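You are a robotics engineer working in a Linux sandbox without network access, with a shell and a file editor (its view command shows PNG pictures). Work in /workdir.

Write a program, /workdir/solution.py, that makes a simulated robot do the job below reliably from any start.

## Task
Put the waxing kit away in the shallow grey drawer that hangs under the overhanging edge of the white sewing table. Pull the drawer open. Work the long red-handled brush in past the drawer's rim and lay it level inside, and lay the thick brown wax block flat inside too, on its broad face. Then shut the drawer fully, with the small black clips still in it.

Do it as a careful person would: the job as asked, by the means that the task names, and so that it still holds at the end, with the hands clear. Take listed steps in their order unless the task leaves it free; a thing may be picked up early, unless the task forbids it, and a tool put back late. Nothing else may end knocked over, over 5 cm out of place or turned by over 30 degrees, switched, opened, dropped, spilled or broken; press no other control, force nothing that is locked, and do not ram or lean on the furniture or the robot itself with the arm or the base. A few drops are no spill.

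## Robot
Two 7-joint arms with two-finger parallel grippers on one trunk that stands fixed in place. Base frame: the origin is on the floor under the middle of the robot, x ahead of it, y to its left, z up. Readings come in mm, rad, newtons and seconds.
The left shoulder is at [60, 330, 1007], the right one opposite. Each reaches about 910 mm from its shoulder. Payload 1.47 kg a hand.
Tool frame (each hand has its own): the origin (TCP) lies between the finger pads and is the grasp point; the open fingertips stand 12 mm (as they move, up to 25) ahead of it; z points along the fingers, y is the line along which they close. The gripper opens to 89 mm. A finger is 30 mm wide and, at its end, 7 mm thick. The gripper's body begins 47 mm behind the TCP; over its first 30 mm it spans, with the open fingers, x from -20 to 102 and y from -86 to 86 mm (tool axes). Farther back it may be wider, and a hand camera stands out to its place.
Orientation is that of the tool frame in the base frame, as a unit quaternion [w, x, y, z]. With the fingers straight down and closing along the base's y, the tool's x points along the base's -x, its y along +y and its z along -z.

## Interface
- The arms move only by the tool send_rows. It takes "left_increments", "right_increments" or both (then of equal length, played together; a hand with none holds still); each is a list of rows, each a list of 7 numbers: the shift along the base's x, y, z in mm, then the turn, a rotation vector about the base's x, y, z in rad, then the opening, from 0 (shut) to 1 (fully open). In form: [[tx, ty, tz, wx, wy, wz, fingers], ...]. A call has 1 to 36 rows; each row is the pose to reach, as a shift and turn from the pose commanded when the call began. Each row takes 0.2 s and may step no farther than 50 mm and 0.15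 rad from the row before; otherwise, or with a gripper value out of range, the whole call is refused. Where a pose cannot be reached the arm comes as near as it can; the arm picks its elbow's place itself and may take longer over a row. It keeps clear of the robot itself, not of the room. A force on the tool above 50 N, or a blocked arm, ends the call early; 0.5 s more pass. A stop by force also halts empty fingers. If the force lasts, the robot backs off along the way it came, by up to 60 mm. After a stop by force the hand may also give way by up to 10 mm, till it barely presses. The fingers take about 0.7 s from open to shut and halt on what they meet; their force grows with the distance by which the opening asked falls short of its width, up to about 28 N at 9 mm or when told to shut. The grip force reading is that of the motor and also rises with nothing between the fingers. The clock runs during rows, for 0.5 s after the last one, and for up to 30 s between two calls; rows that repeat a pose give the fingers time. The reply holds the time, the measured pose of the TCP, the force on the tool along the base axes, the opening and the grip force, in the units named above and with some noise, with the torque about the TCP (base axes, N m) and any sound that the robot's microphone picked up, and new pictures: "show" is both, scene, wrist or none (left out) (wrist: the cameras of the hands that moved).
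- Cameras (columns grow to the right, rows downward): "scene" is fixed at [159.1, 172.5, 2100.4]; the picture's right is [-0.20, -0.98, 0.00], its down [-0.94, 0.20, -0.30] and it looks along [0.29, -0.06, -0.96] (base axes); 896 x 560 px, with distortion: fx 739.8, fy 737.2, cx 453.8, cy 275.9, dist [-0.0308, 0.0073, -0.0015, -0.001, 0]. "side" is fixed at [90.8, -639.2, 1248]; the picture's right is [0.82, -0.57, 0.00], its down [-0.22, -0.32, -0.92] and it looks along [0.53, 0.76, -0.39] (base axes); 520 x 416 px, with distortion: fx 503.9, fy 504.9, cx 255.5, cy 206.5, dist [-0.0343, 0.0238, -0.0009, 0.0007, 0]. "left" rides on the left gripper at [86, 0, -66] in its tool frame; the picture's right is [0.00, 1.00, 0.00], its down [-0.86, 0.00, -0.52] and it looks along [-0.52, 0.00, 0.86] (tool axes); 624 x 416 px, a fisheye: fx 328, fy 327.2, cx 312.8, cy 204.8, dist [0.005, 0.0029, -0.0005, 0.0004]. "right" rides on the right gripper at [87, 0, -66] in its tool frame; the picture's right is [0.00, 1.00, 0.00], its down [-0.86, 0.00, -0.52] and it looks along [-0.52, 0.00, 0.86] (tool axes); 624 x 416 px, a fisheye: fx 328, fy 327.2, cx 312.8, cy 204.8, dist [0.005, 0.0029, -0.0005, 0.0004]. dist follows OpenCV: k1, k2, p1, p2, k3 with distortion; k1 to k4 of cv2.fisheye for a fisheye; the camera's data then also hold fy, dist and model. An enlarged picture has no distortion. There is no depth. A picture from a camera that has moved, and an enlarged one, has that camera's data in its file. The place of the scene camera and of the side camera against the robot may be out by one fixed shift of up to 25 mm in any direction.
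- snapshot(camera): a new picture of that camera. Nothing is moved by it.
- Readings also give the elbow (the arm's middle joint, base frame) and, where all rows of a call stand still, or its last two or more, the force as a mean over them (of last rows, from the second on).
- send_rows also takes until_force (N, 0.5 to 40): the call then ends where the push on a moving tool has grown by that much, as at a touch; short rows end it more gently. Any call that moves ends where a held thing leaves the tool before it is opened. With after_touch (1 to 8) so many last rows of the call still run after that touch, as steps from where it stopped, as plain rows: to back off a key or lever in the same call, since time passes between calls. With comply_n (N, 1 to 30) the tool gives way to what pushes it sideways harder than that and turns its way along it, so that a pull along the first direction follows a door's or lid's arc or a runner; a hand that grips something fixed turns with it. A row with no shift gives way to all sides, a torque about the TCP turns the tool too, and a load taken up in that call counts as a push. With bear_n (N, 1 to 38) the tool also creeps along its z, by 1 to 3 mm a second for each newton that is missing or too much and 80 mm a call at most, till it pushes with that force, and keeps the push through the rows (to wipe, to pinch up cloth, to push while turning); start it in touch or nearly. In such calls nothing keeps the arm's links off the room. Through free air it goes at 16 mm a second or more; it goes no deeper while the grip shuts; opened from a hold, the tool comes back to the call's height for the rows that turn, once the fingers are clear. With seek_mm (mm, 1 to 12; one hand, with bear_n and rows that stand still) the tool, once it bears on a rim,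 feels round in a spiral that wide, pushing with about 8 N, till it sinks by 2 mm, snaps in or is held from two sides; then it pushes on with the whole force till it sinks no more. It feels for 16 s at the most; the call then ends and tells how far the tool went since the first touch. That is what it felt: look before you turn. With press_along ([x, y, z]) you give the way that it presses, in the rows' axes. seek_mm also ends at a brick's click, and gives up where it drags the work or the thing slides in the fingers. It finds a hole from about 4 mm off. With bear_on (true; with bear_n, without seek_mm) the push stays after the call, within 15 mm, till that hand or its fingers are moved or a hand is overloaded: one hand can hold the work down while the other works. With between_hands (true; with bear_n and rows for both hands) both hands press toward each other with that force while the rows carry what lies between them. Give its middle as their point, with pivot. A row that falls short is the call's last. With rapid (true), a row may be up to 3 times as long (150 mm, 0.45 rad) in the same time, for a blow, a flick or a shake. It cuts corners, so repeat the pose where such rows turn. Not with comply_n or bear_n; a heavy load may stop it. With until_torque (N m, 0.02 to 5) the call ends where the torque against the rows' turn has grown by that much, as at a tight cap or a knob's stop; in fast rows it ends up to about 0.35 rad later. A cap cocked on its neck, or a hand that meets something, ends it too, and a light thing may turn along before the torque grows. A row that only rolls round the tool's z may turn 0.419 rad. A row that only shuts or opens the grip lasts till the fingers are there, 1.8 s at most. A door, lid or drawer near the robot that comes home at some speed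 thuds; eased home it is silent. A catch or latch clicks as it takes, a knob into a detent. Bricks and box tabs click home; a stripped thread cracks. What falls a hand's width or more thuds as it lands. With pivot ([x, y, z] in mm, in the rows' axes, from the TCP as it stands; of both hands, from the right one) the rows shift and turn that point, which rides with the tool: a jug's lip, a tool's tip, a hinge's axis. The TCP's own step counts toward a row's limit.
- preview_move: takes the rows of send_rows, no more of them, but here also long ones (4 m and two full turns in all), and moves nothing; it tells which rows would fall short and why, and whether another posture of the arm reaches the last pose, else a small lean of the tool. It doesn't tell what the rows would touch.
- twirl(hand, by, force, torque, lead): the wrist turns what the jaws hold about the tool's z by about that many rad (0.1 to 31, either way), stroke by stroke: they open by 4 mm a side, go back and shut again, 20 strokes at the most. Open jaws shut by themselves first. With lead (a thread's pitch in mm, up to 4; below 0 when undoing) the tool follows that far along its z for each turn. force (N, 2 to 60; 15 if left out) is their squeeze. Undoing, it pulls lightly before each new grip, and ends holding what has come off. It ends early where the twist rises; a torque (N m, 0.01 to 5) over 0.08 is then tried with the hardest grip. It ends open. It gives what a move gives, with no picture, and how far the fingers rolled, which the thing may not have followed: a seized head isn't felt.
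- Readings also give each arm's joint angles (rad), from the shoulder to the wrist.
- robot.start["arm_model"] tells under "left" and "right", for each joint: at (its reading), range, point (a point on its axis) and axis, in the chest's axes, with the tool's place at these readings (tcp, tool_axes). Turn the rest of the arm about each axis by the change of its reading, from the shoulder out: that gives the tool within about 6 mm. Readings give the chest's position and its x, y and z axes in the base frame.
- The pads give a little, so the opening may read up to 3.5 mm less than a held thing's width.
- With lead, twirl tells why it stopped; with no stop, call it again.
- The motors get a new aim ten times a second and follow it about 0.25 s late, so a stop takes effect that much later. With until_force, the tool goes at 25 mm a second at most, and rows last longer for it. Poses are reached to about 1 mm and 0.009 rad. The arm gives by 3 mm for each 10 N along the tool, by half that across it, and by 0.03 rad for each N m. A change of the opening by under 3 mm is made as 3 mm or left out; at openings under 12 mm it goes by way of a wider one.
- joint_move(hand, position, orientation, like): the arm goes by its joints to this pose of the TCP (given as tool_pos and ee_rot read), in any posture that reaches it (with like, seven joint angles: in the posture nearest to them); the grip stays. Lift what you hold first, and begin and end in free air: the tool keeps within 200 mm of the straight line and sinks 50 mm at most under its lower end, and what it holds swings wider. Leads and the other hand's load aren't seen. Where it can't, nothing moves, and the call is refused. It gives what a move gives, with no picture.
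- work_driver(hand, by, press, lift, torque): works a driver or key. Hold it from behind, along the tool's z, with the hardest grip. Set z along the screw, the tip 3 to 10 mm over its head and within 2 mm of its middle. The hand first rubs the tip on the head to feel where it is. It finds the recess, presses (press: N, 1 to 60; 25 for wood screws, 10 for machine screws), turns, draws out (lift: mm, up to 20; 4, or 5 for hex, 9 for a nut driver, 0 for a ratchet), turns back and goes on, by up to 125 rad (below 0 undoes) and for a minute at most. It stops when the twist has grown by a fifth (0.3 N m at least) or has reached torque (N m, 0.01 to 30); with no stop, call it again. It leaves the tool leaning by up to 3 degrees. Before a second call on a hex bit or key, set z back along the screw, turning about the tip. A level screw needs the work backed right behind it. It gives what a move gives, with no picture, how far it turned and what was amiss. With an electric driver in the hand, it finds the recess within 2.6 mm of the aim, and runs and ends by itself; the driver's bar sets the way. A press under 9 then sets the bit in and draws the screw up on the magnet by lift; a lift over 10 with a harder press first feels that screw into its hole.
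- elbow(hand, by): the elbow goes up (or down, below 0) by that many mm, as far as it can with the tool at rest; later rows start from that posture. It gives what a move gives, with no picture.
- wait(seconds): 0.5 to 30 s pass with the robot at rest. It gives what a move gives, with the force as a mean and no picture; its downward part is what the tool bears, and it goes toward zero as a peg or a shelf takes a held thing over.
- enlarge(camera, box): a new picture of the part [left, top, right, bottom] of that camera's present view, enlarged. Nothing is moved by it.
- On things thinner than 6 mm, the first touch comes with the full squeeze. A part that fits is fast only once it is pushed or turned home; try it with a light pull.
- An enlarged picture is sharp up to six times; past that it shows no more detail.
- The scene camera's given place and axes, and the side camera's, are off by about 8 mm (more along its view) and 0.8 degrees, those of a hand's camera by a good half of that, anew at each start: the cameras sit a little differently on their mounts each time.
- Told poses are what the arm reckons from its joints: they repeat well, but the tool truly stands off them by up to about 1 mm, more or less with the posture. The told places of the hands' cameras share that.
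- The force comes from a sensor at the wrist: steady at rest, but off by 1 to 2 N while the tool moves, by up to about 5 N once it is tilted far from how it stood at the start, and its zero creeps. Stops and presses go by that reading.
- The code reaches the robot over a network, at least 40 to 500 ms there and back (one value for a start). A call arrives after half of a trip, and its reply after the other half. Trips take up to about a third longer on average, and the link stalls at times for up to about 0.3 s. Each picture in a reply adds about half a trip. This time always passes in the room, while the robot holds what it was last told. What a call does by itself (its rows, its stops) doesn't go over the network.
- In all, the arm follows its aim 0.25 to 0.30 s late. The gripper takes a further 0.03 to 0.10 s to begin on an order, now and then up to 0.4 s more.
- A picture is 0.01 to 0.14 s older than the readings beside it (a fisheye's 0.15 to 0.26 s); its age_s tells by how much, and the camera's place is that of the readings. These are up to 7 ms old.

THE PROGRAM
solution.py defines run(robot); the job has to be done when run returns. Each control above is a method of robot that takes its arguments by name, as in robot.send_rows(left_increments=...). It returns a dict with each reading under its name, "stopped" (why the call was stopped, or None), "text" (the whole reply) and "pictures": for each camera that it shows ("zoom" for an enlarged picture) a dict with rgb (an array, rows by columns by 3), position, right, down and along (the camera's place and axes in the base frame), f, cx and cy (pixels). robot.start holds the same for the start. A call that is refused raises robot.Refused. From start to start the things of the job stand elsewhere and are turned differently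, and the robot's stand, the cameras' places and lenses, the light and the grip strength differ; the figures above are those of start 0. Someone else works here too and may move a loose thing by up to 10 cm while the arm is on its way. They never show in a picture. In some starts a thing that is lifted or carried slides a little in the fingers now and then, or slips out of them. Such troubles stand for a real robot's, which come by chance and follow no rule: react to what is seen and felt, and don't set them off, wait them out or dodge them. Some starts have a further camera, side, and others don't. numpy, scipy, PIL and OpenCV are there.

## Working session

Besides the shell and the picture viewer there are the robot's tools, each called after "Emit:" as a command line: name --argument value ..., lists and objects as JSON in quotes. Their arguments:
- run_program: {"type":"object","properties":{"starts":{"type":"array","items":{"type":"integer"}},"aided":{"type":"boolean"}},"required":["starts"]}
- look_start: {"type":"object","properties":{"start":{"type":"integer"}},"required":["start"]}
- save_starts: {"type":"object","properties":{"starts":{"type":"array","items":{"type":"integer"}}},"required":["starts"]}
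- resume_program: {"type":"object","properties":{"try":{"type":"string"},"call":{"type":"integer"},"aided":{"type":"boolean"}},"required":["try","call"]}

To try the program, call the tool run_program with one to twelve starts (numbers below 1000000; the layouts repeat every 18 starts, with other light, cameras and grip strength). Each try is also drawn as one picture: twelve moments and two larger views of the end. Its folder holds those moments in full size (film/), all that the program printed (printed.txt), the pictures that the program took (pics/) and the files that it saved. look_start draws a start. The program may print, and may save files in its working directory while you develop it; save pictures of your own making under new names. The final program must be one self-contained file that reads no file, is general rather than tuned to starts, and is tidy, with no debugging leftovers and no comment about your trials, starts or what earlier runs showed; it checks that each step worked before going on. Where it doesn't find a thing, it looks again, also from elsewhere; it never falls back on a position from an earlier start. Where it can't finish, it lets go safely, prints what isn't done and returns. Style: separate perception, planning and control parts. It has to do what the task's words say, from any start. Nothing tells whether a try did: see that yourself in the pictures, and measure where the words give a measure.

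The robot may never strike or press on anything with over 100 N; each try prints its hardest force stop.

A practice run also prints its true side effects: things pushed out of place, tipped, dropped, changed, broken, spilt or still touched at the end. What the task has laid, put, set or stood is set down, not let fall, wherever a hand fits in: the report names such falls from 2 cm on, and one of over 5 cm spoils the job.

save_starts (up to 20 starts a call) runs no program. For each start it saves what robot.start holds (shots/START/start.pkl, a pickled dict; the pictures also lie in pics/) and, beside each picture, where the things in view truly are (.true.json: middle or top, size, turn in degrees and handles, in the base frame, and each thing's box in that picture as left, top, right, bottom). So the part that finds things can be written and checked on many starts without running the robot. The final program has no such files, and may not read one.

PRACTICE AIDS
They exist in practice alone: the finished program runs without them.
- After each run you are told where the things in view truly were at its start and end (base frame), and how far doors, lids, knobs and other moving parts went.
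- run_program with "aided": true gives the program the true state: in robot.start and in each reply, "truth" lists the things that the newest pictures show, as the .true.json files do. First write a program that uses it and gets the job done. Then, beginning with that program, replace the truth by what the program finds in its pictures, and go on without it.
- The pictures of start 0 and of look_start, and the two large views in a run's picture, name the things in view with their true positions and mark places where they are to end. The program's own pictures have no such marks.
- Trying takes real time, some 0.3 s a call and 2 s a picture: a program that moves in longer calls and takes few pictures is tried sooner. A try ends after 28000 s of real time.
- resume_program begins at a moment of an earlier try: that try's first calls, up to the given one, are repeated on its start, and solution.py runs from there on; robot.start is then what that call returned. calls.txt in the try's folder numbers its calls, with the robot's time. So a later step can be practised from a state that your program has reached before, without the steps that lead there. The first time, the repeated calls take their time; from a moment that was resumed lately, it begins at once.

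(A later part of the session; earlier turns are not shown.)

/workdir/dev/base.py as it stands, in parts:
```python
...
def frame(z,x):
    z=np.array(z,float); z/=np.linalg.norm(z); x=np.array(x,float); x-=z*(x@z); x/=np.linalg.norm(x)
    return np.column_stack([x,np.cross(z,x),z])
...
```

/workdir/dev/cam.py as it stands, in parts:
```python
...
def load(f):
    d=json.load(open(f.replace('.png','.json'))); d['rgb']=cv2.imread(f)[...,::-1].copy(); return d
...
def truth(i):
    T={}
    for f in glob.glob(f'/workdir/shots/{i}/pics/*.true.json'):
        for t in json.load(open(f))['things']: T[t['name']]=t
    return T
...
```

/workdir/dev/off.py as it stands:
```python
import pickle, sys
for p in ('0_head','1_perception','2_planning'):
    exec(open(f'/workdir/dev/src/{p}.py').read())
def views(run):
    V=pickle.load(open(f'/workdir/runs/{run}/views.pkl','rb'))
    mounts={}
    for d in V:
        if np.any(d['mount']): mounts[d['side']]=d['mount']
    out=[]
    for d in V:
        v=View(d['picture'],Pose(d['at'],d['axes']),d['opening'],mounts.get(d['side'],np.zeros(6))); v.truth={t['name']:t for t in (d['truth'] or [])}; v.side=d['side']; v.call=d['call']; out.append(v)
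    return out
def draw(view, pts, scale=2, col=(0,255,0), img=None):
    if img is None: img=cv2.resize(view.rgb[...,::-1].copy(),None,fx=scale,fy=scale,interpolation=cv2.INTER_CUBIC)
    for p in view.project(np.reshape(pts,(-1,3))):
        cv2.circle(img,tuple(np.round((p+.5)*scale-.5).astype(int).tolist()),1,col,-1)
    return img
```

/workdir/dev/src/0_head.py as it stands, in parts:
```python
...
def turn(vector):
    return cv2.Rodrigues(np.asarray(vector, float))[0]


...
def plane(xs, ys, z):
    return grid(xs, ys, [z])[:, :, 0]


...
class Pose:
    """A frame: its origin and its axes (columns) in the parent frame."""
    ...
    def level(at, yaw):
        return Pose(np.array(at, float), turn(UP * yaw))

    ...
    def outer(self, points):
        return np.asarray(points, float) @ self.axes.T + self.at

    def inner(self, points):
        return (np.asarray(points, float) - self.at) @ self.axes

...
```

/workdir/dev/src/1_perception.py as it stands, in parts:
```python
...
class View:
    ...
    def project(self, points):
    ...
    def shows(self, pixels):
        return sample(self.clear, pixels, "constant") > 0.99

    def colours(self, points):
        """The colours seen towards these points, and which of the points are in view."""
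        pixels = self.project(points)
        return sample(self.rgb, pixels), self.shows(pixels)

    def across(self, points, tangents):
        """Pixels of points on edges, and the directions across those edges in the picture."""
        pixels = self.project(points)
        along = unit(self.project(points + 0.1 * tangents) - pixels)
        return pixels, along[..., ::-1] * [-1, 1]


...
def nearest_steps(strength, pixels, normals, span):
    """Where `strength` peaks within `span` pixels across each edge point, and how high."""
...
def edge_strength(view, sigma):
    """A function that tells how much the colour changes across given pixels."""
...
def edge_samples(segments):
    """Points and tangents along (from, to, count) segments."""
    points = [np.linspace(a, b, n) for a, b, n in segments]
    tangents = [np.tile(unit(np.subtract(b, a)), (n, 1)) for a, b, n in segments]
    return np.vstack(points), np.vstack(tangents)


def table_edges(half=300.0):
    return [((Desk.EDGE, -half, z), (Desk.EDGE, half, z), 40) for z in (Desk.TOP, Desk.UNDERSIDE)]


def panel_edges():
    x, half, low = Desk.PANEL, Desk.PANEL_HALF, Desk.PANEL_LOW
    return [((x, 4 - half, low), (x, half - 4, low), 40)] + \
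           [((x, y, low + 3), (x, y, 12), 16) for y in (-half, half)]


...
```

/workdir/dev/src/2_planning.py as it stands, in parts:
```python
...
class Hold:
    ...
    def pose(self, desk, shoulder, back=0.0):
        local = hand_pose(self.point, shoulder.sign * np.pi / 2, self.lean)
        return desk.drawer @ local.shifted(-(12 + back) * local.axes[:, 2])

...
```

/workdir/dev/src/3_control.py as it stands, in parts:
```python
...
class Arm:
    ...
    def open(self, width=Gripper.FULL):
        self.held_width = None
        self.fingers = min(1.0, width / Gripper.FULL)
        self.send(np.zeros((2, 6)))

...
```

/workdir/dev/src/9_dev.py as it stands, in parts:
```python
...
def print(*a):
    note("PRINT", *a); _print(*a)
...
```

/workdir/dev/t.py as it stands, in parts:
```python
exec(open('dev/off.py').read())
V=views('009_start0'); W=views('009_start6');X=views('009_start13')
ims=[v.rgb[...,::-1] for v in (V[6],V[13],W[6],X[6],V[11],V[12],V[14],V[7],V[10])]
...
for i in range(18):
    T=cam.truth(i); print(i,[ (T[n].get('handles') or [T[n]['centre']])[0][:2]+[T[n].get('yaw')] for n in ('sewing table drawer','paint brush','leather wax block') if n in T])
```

View /workdir/pics/a.png

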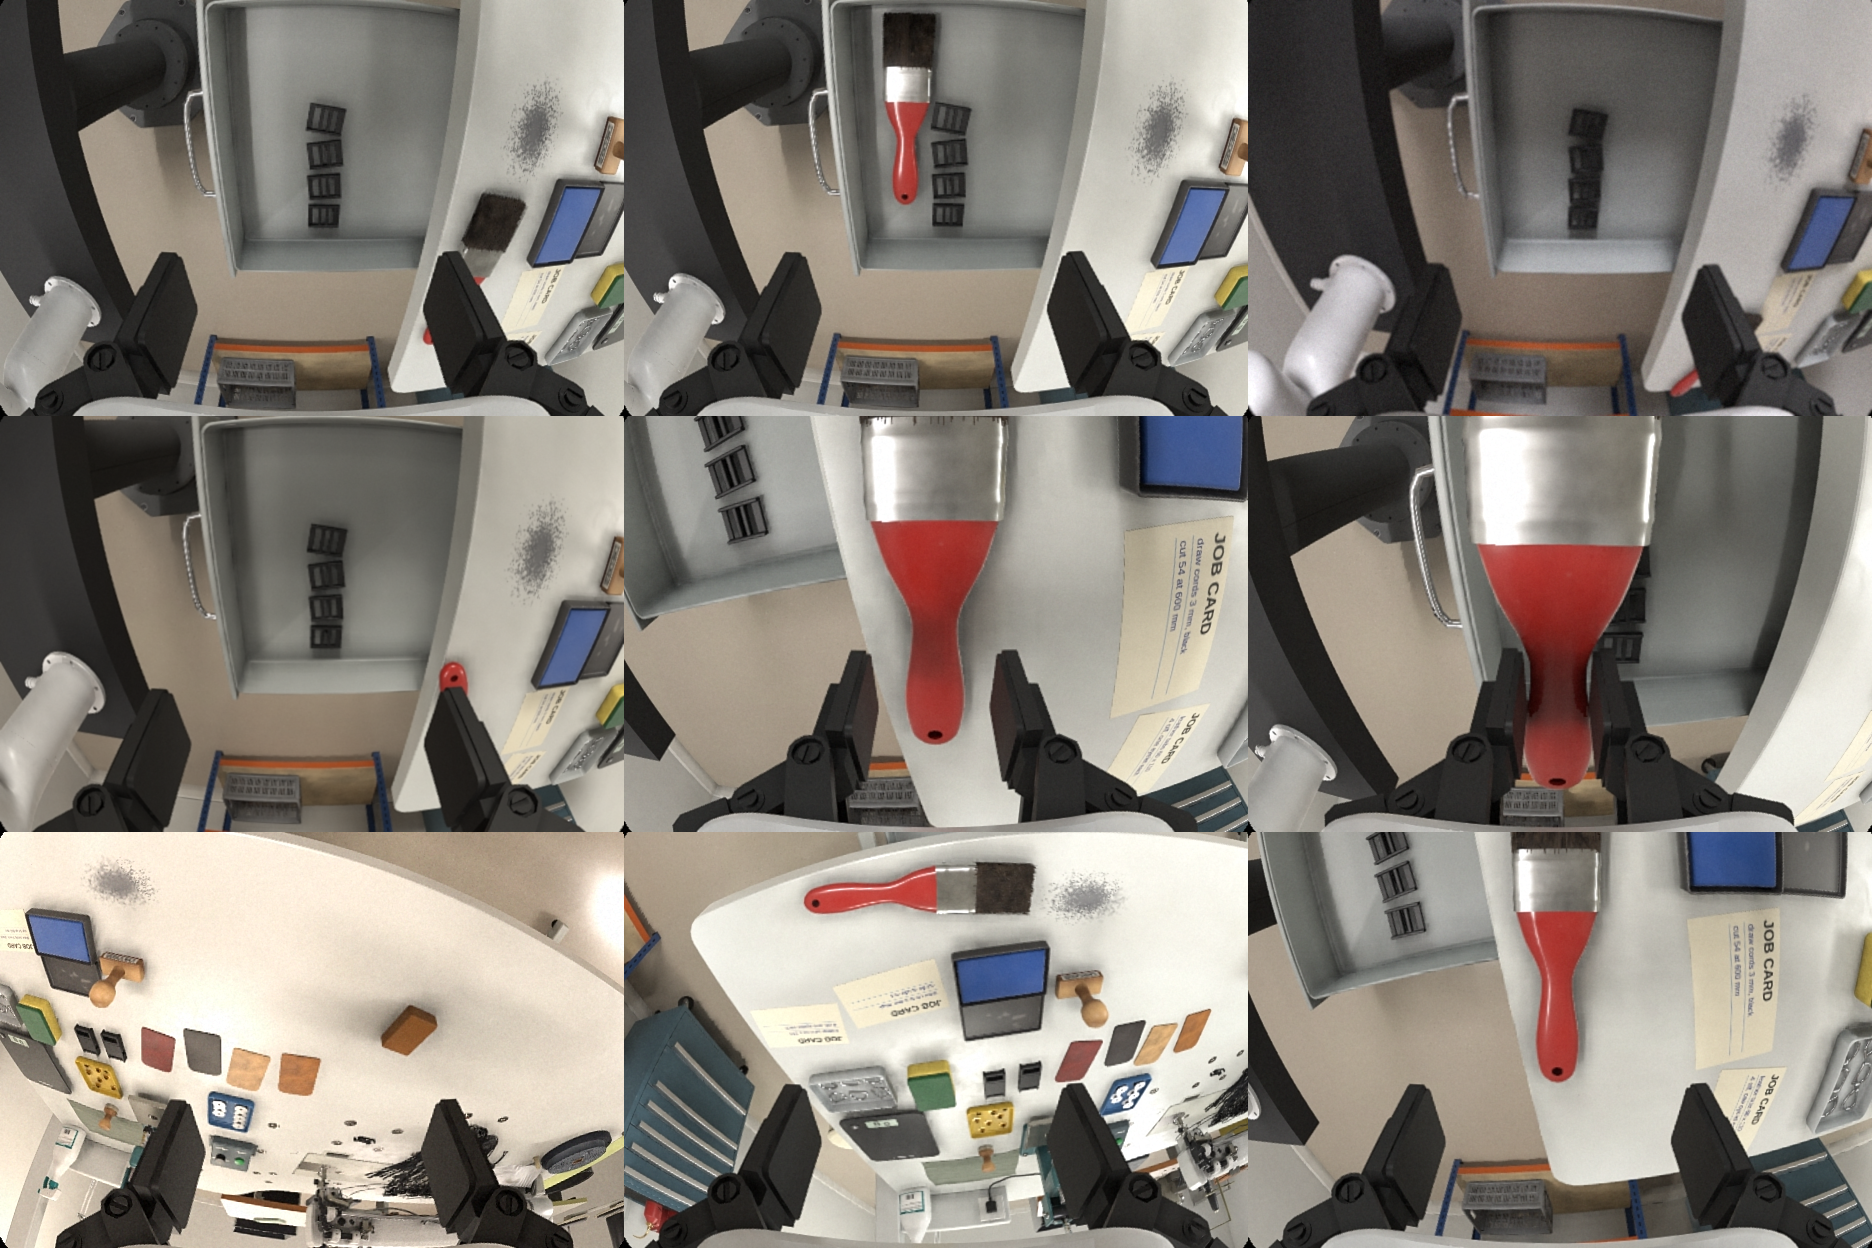

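```bash
cd /workdir && cat > dev/cal.py <<'EOF'
exec(open('dev/off.py').read())
H={'008_start0':(605,-50),'008_start6':(505,-100),'008_start10':(505,100),'008_start13':(555,-150),'008_start14':(555,-50),'009_start0':(605,-50),'009_start6':(505,-100),'009_start13':(555,-150)}
import copy
def sw(v,r):
    w=copy.copy(v); p=v.pose.inner(v.tool.at); R=turn(r); w.pose=v.pose@Pose(p-R@p,R); return w
names=['EDGE','UNDERSIDE','PANEL','PANEL_HALF','PANEL_LOW','TOP']
def model(d):
    for n,x in zip(names,d): setattr(Desk,n,x)
    return edge_samples(table_edges() + panel_edges())
items=[]
for i,(s,(x,y)) in enumerate(H.items()):
    for j,v in enumerate(views(s)[:(7 if s<'009' else 11)]):
        v.clear; m=np.ones(152,bool)
        if s>'009' and j>5: m[40:]=False
        items.append((v,np.array([x,y,740.]),6+6*i+3*(v.side=='right'),edge_strength(v,.9),m))
N=6*len(H)
st=np.r_[26,40,36,161,-40,77,np.zeros(N)]
def mis(t):
    p,_=model(t[:6])
    return np.concatenate([np.sum((sw(v,t[k:k+3]).project(p+o)-f)*n,1)*u for (v,o,k,_,m),(f,n,u) in zip(items,M)]+[t[6:]*150])
for span in (7,4,2.5,2.5):
    p,tn=model(st[:6]); M=[]
    for v,o,k,S,m in items:
        px,n=sw(v,st[k:k+3]).across(p+o,tn); f,h=nearest_steps(S,px,n,span); M.append((f,n,v.shows(px)&(h>.04)&m))
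    st=least_squares(mis,st,loss='cauchy',f_scale=span/5,x_scale=[1]*6+[.004]*N).x
    r=mis(st); print(np.round(st[:6],1),np.median(np.abs(r[r!=0])))
print(np.round(np.degrees(st[6:]).reshape(-1,6),2))
pickle.dump({s:st[6+6*i:12+6*i] for i,s in enumerate(H)},open('dev/sw.pkl','wb'))
r=mis(st)[:-N].reshape(len(items),-1); r[r==0]=np.nan
np.set_printoptions(linewidth=200)
for k in range(len(items)):
    if not items[k][4].all(): print(np.round(r[k,:40:3],1))
sys.path.insert(0,'dev'); import cam
for i in range(18):
    T=cam.truth(i); print(i,[ (T[n].get('handles') or [T[n]['centre']])[0][:2]+[T[n].get('yaw')] for n in ('sewing table drawer','paint brush','leather wax block') if n in T])
EOF
python3 dev/cal.py 2>&1 | sed 's/\.0\b//g'
```

```text
[ 25.6  40.   35.8 160.7 -39.7  77.6] 0.3077265586846861
[ 25.9  39.9  36.  160.7 -39.5  77.5] 0.270566498076362
[ 26.3  39.7  36.3 160.7 -39.4  77.3] 0.24113529827855362
[ 26.4  39.7  36.3 160.8 -39.4  77.3] 0.2400361139341644
[[-0.82 -0.11  0.08  0.22  0.07  0.08]
 [-0.7  -0.03 -0.09 -0.57  0.97 -0.34]
 [-0.19  0.23 -0.1  -0.01 -0.07  0.06]
 [-0.07 -0.66  0.17 -0.23 -0.41  0.25]
 [-0.01  0.31 -0.06 -0.68  0.    0.04]
 [-0.94 -0.01  0.26  0.25  0.15  0.09]
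 [-1.   -0.04 -0.12 -0.5   0.89 -0.26]
 [-0.07 -0.63  0.17 -0.26 -0.33  0.32]]
[1.2 1.2 1.5 nan nan 1.5 1.4 1.2 1.2 1.1 nan nan nan nan]
[-0.2 -0.   0.2 -0.1 -0.1 -0.3 -0.2  nan  nan -0.2 -0.3 -0.3 -0.3  nan]
[ nan  2.3  2.2  2.2  2.1  1.9  1.9  1.7  1.4  nan -0.1  0.6  nan  nan]
[ 0.  -0.1  0.3  0.   0.   0.1 -0.1 -1.1  nan -0.3 -0.1 -0.2 -0.2  nan]
[1.7 1.9 1.6 1.5 1.4 1.6 nan nan nan nan nan nan nan nan]
[0.2 0.2 0.1 nan 0.3 0.2 0.5 0.4 0.7 0.6 0.6 nan nan nan]
[-0.4 -0.4 -0.4 -0.2 -0.  -0.4  0.2 -0.2 -0.3  0.1 -0.1 -0.1 -0.1  0. ]
[1.4 1.1 1.7 nan nan nan nan nan nan nan nan nan nan nan]
[1.7 1.6 1.9 nan nan nan nan nan nan nan nan nan nan nan]
[-0.3 -0.4 -0.3 -0.3 -0.2 -0.4 -0.1  0.1  0.1 -0.2 -0.2 -0.1 -0.1  0.1]
[ 0.3  0.5  nan  nan  nan -1.5  1.1  1.1  1.2  1.3  nan  nan  nan  nan]
[-0.  -0.1 -0.1  0.  -2.1 -0.9  0.   0.1  0.1 -0.4 -0.3  0.2  0.2  0.2]
[1.8 1.7 1.7 1.7 1.2 1.7 nan nan nan nan nan nan nan nan]
[nan nan nan nan 2.1 1.8 nan nan nan nan nan nan nan nan]
[-0.2 -0.1 -0.1  0.1 -2.  -1.3  0.3  0.4  0.3 -0.2 -0.   0.2  0.2  0.4]
0 [[605, -50, None], [662, -237, 82], [813, 384, 171]]
1 [[605, -100, None], [660, -158, -86], [683, 51, -29]]
2 [[555, -50, None], [645, -305, 4], [705, 260, -8]]
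3 [[605, -50, None], [659, -252, -83], [683, 156, 59]]
4 [[555, -50, None], [667, -255, -50], [618, 121, -81]]
5 [[605, -50, None], [683, -155, -89], [778, 123, -121]]
6 [[505, -100, None], [601, -454, 76], [627, 210, -20]]
7 [[555, -100, None], [648, -114, -99], [705, 131, 148]]
8 [[605, 0, None], [663, -232, 76], [832, 232, -161]]
9 [[555, -50, None], [650, -215, 90], [659, 192, -141]]
10 [[505, 100, None], [593, -276, 89], [766, 399, -91]]
11 [[605, -100, None], [660, -321, 73], [715, 254, -125]]
12 [[555, 0, None], [605, -342, 58], [648, 149, 100]]
13 [[555, -150, None], [602, -262, -69], [778, 248, 9]]
14 [[555, -50, None], [642, -405, 77], [744, 184, -71]]
15 [[555, -50, None], [629, -43, -79], [708, 156, -83]]
16 [[405, 0, None], [532, -215, -112], [669, 315, -138]]
17 [[505, 0, None], [589, -113, 99], [569, 281, -169]]
```

```bash
cd /workdir && cat >> dev/off.py <<'EOF'
def calviews(run):
    import copy
    s=pickle.load(open('/workdir/dev/sw.pkl','rb'))[run]; out=[]
    for v in views(run):
        v.clear; p=v.pose.inner(v.tool.at); R=turn(s[3:] if v.side=='right' else s[:3]); v.pose=v.pose@Pose(p-R@p,R); out.append(v)
    return out
def top(v,frame,xs,ys,z,gain=1.0,lines=()):
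    img=np.clip(v.colours(frame.outer(plane(xs,ys,z)))[0][...,::-1]*gain,0,255).astype(np.uint8).copy()
    for x in np.arange(np.ceil(xs[0]/10)*10,xs[-1],10):
        r=int(round((x-xs[0])/(xs[1]-xs[0]))); img[r,::12]=(0,255,255); cv2.putText(img,'%d'%x,(0,r),0,.35,(0,255,255))
    for y in np.arange(np.ceil(ys[0]/10)*10,ys[-1],10):
        c=int(round((y-ys[0])/(ys[1]-ys[0]))); img[::12,c]=(255,255,0); cv2.putText(img,'%d'%y,(c,10),0,.3,(255,255,0))
    return img
EOF
cat > dev/t.py <<'EOF'
exec(open('dev/off.py').read())
V=calviews('009_start0'); fr=Pose.level([605-237.7,-50,740],0)
a=top(V[6],fr,np.arange(-10,90,.25),np.arange(-175,175,.25),32,1.3)
b=top(V[6],fr,np.arange(20,180,.25),np.arange(-175,175,.25),-29,1.5)
print(fr.inner(V[6].pose.at))
cv2.imwrite('pics/a.png',np.vstack([a,b]))
EOF
python3 dev/t.py
```

```text
[130.31730298 119.03164295 325.43924348]
```

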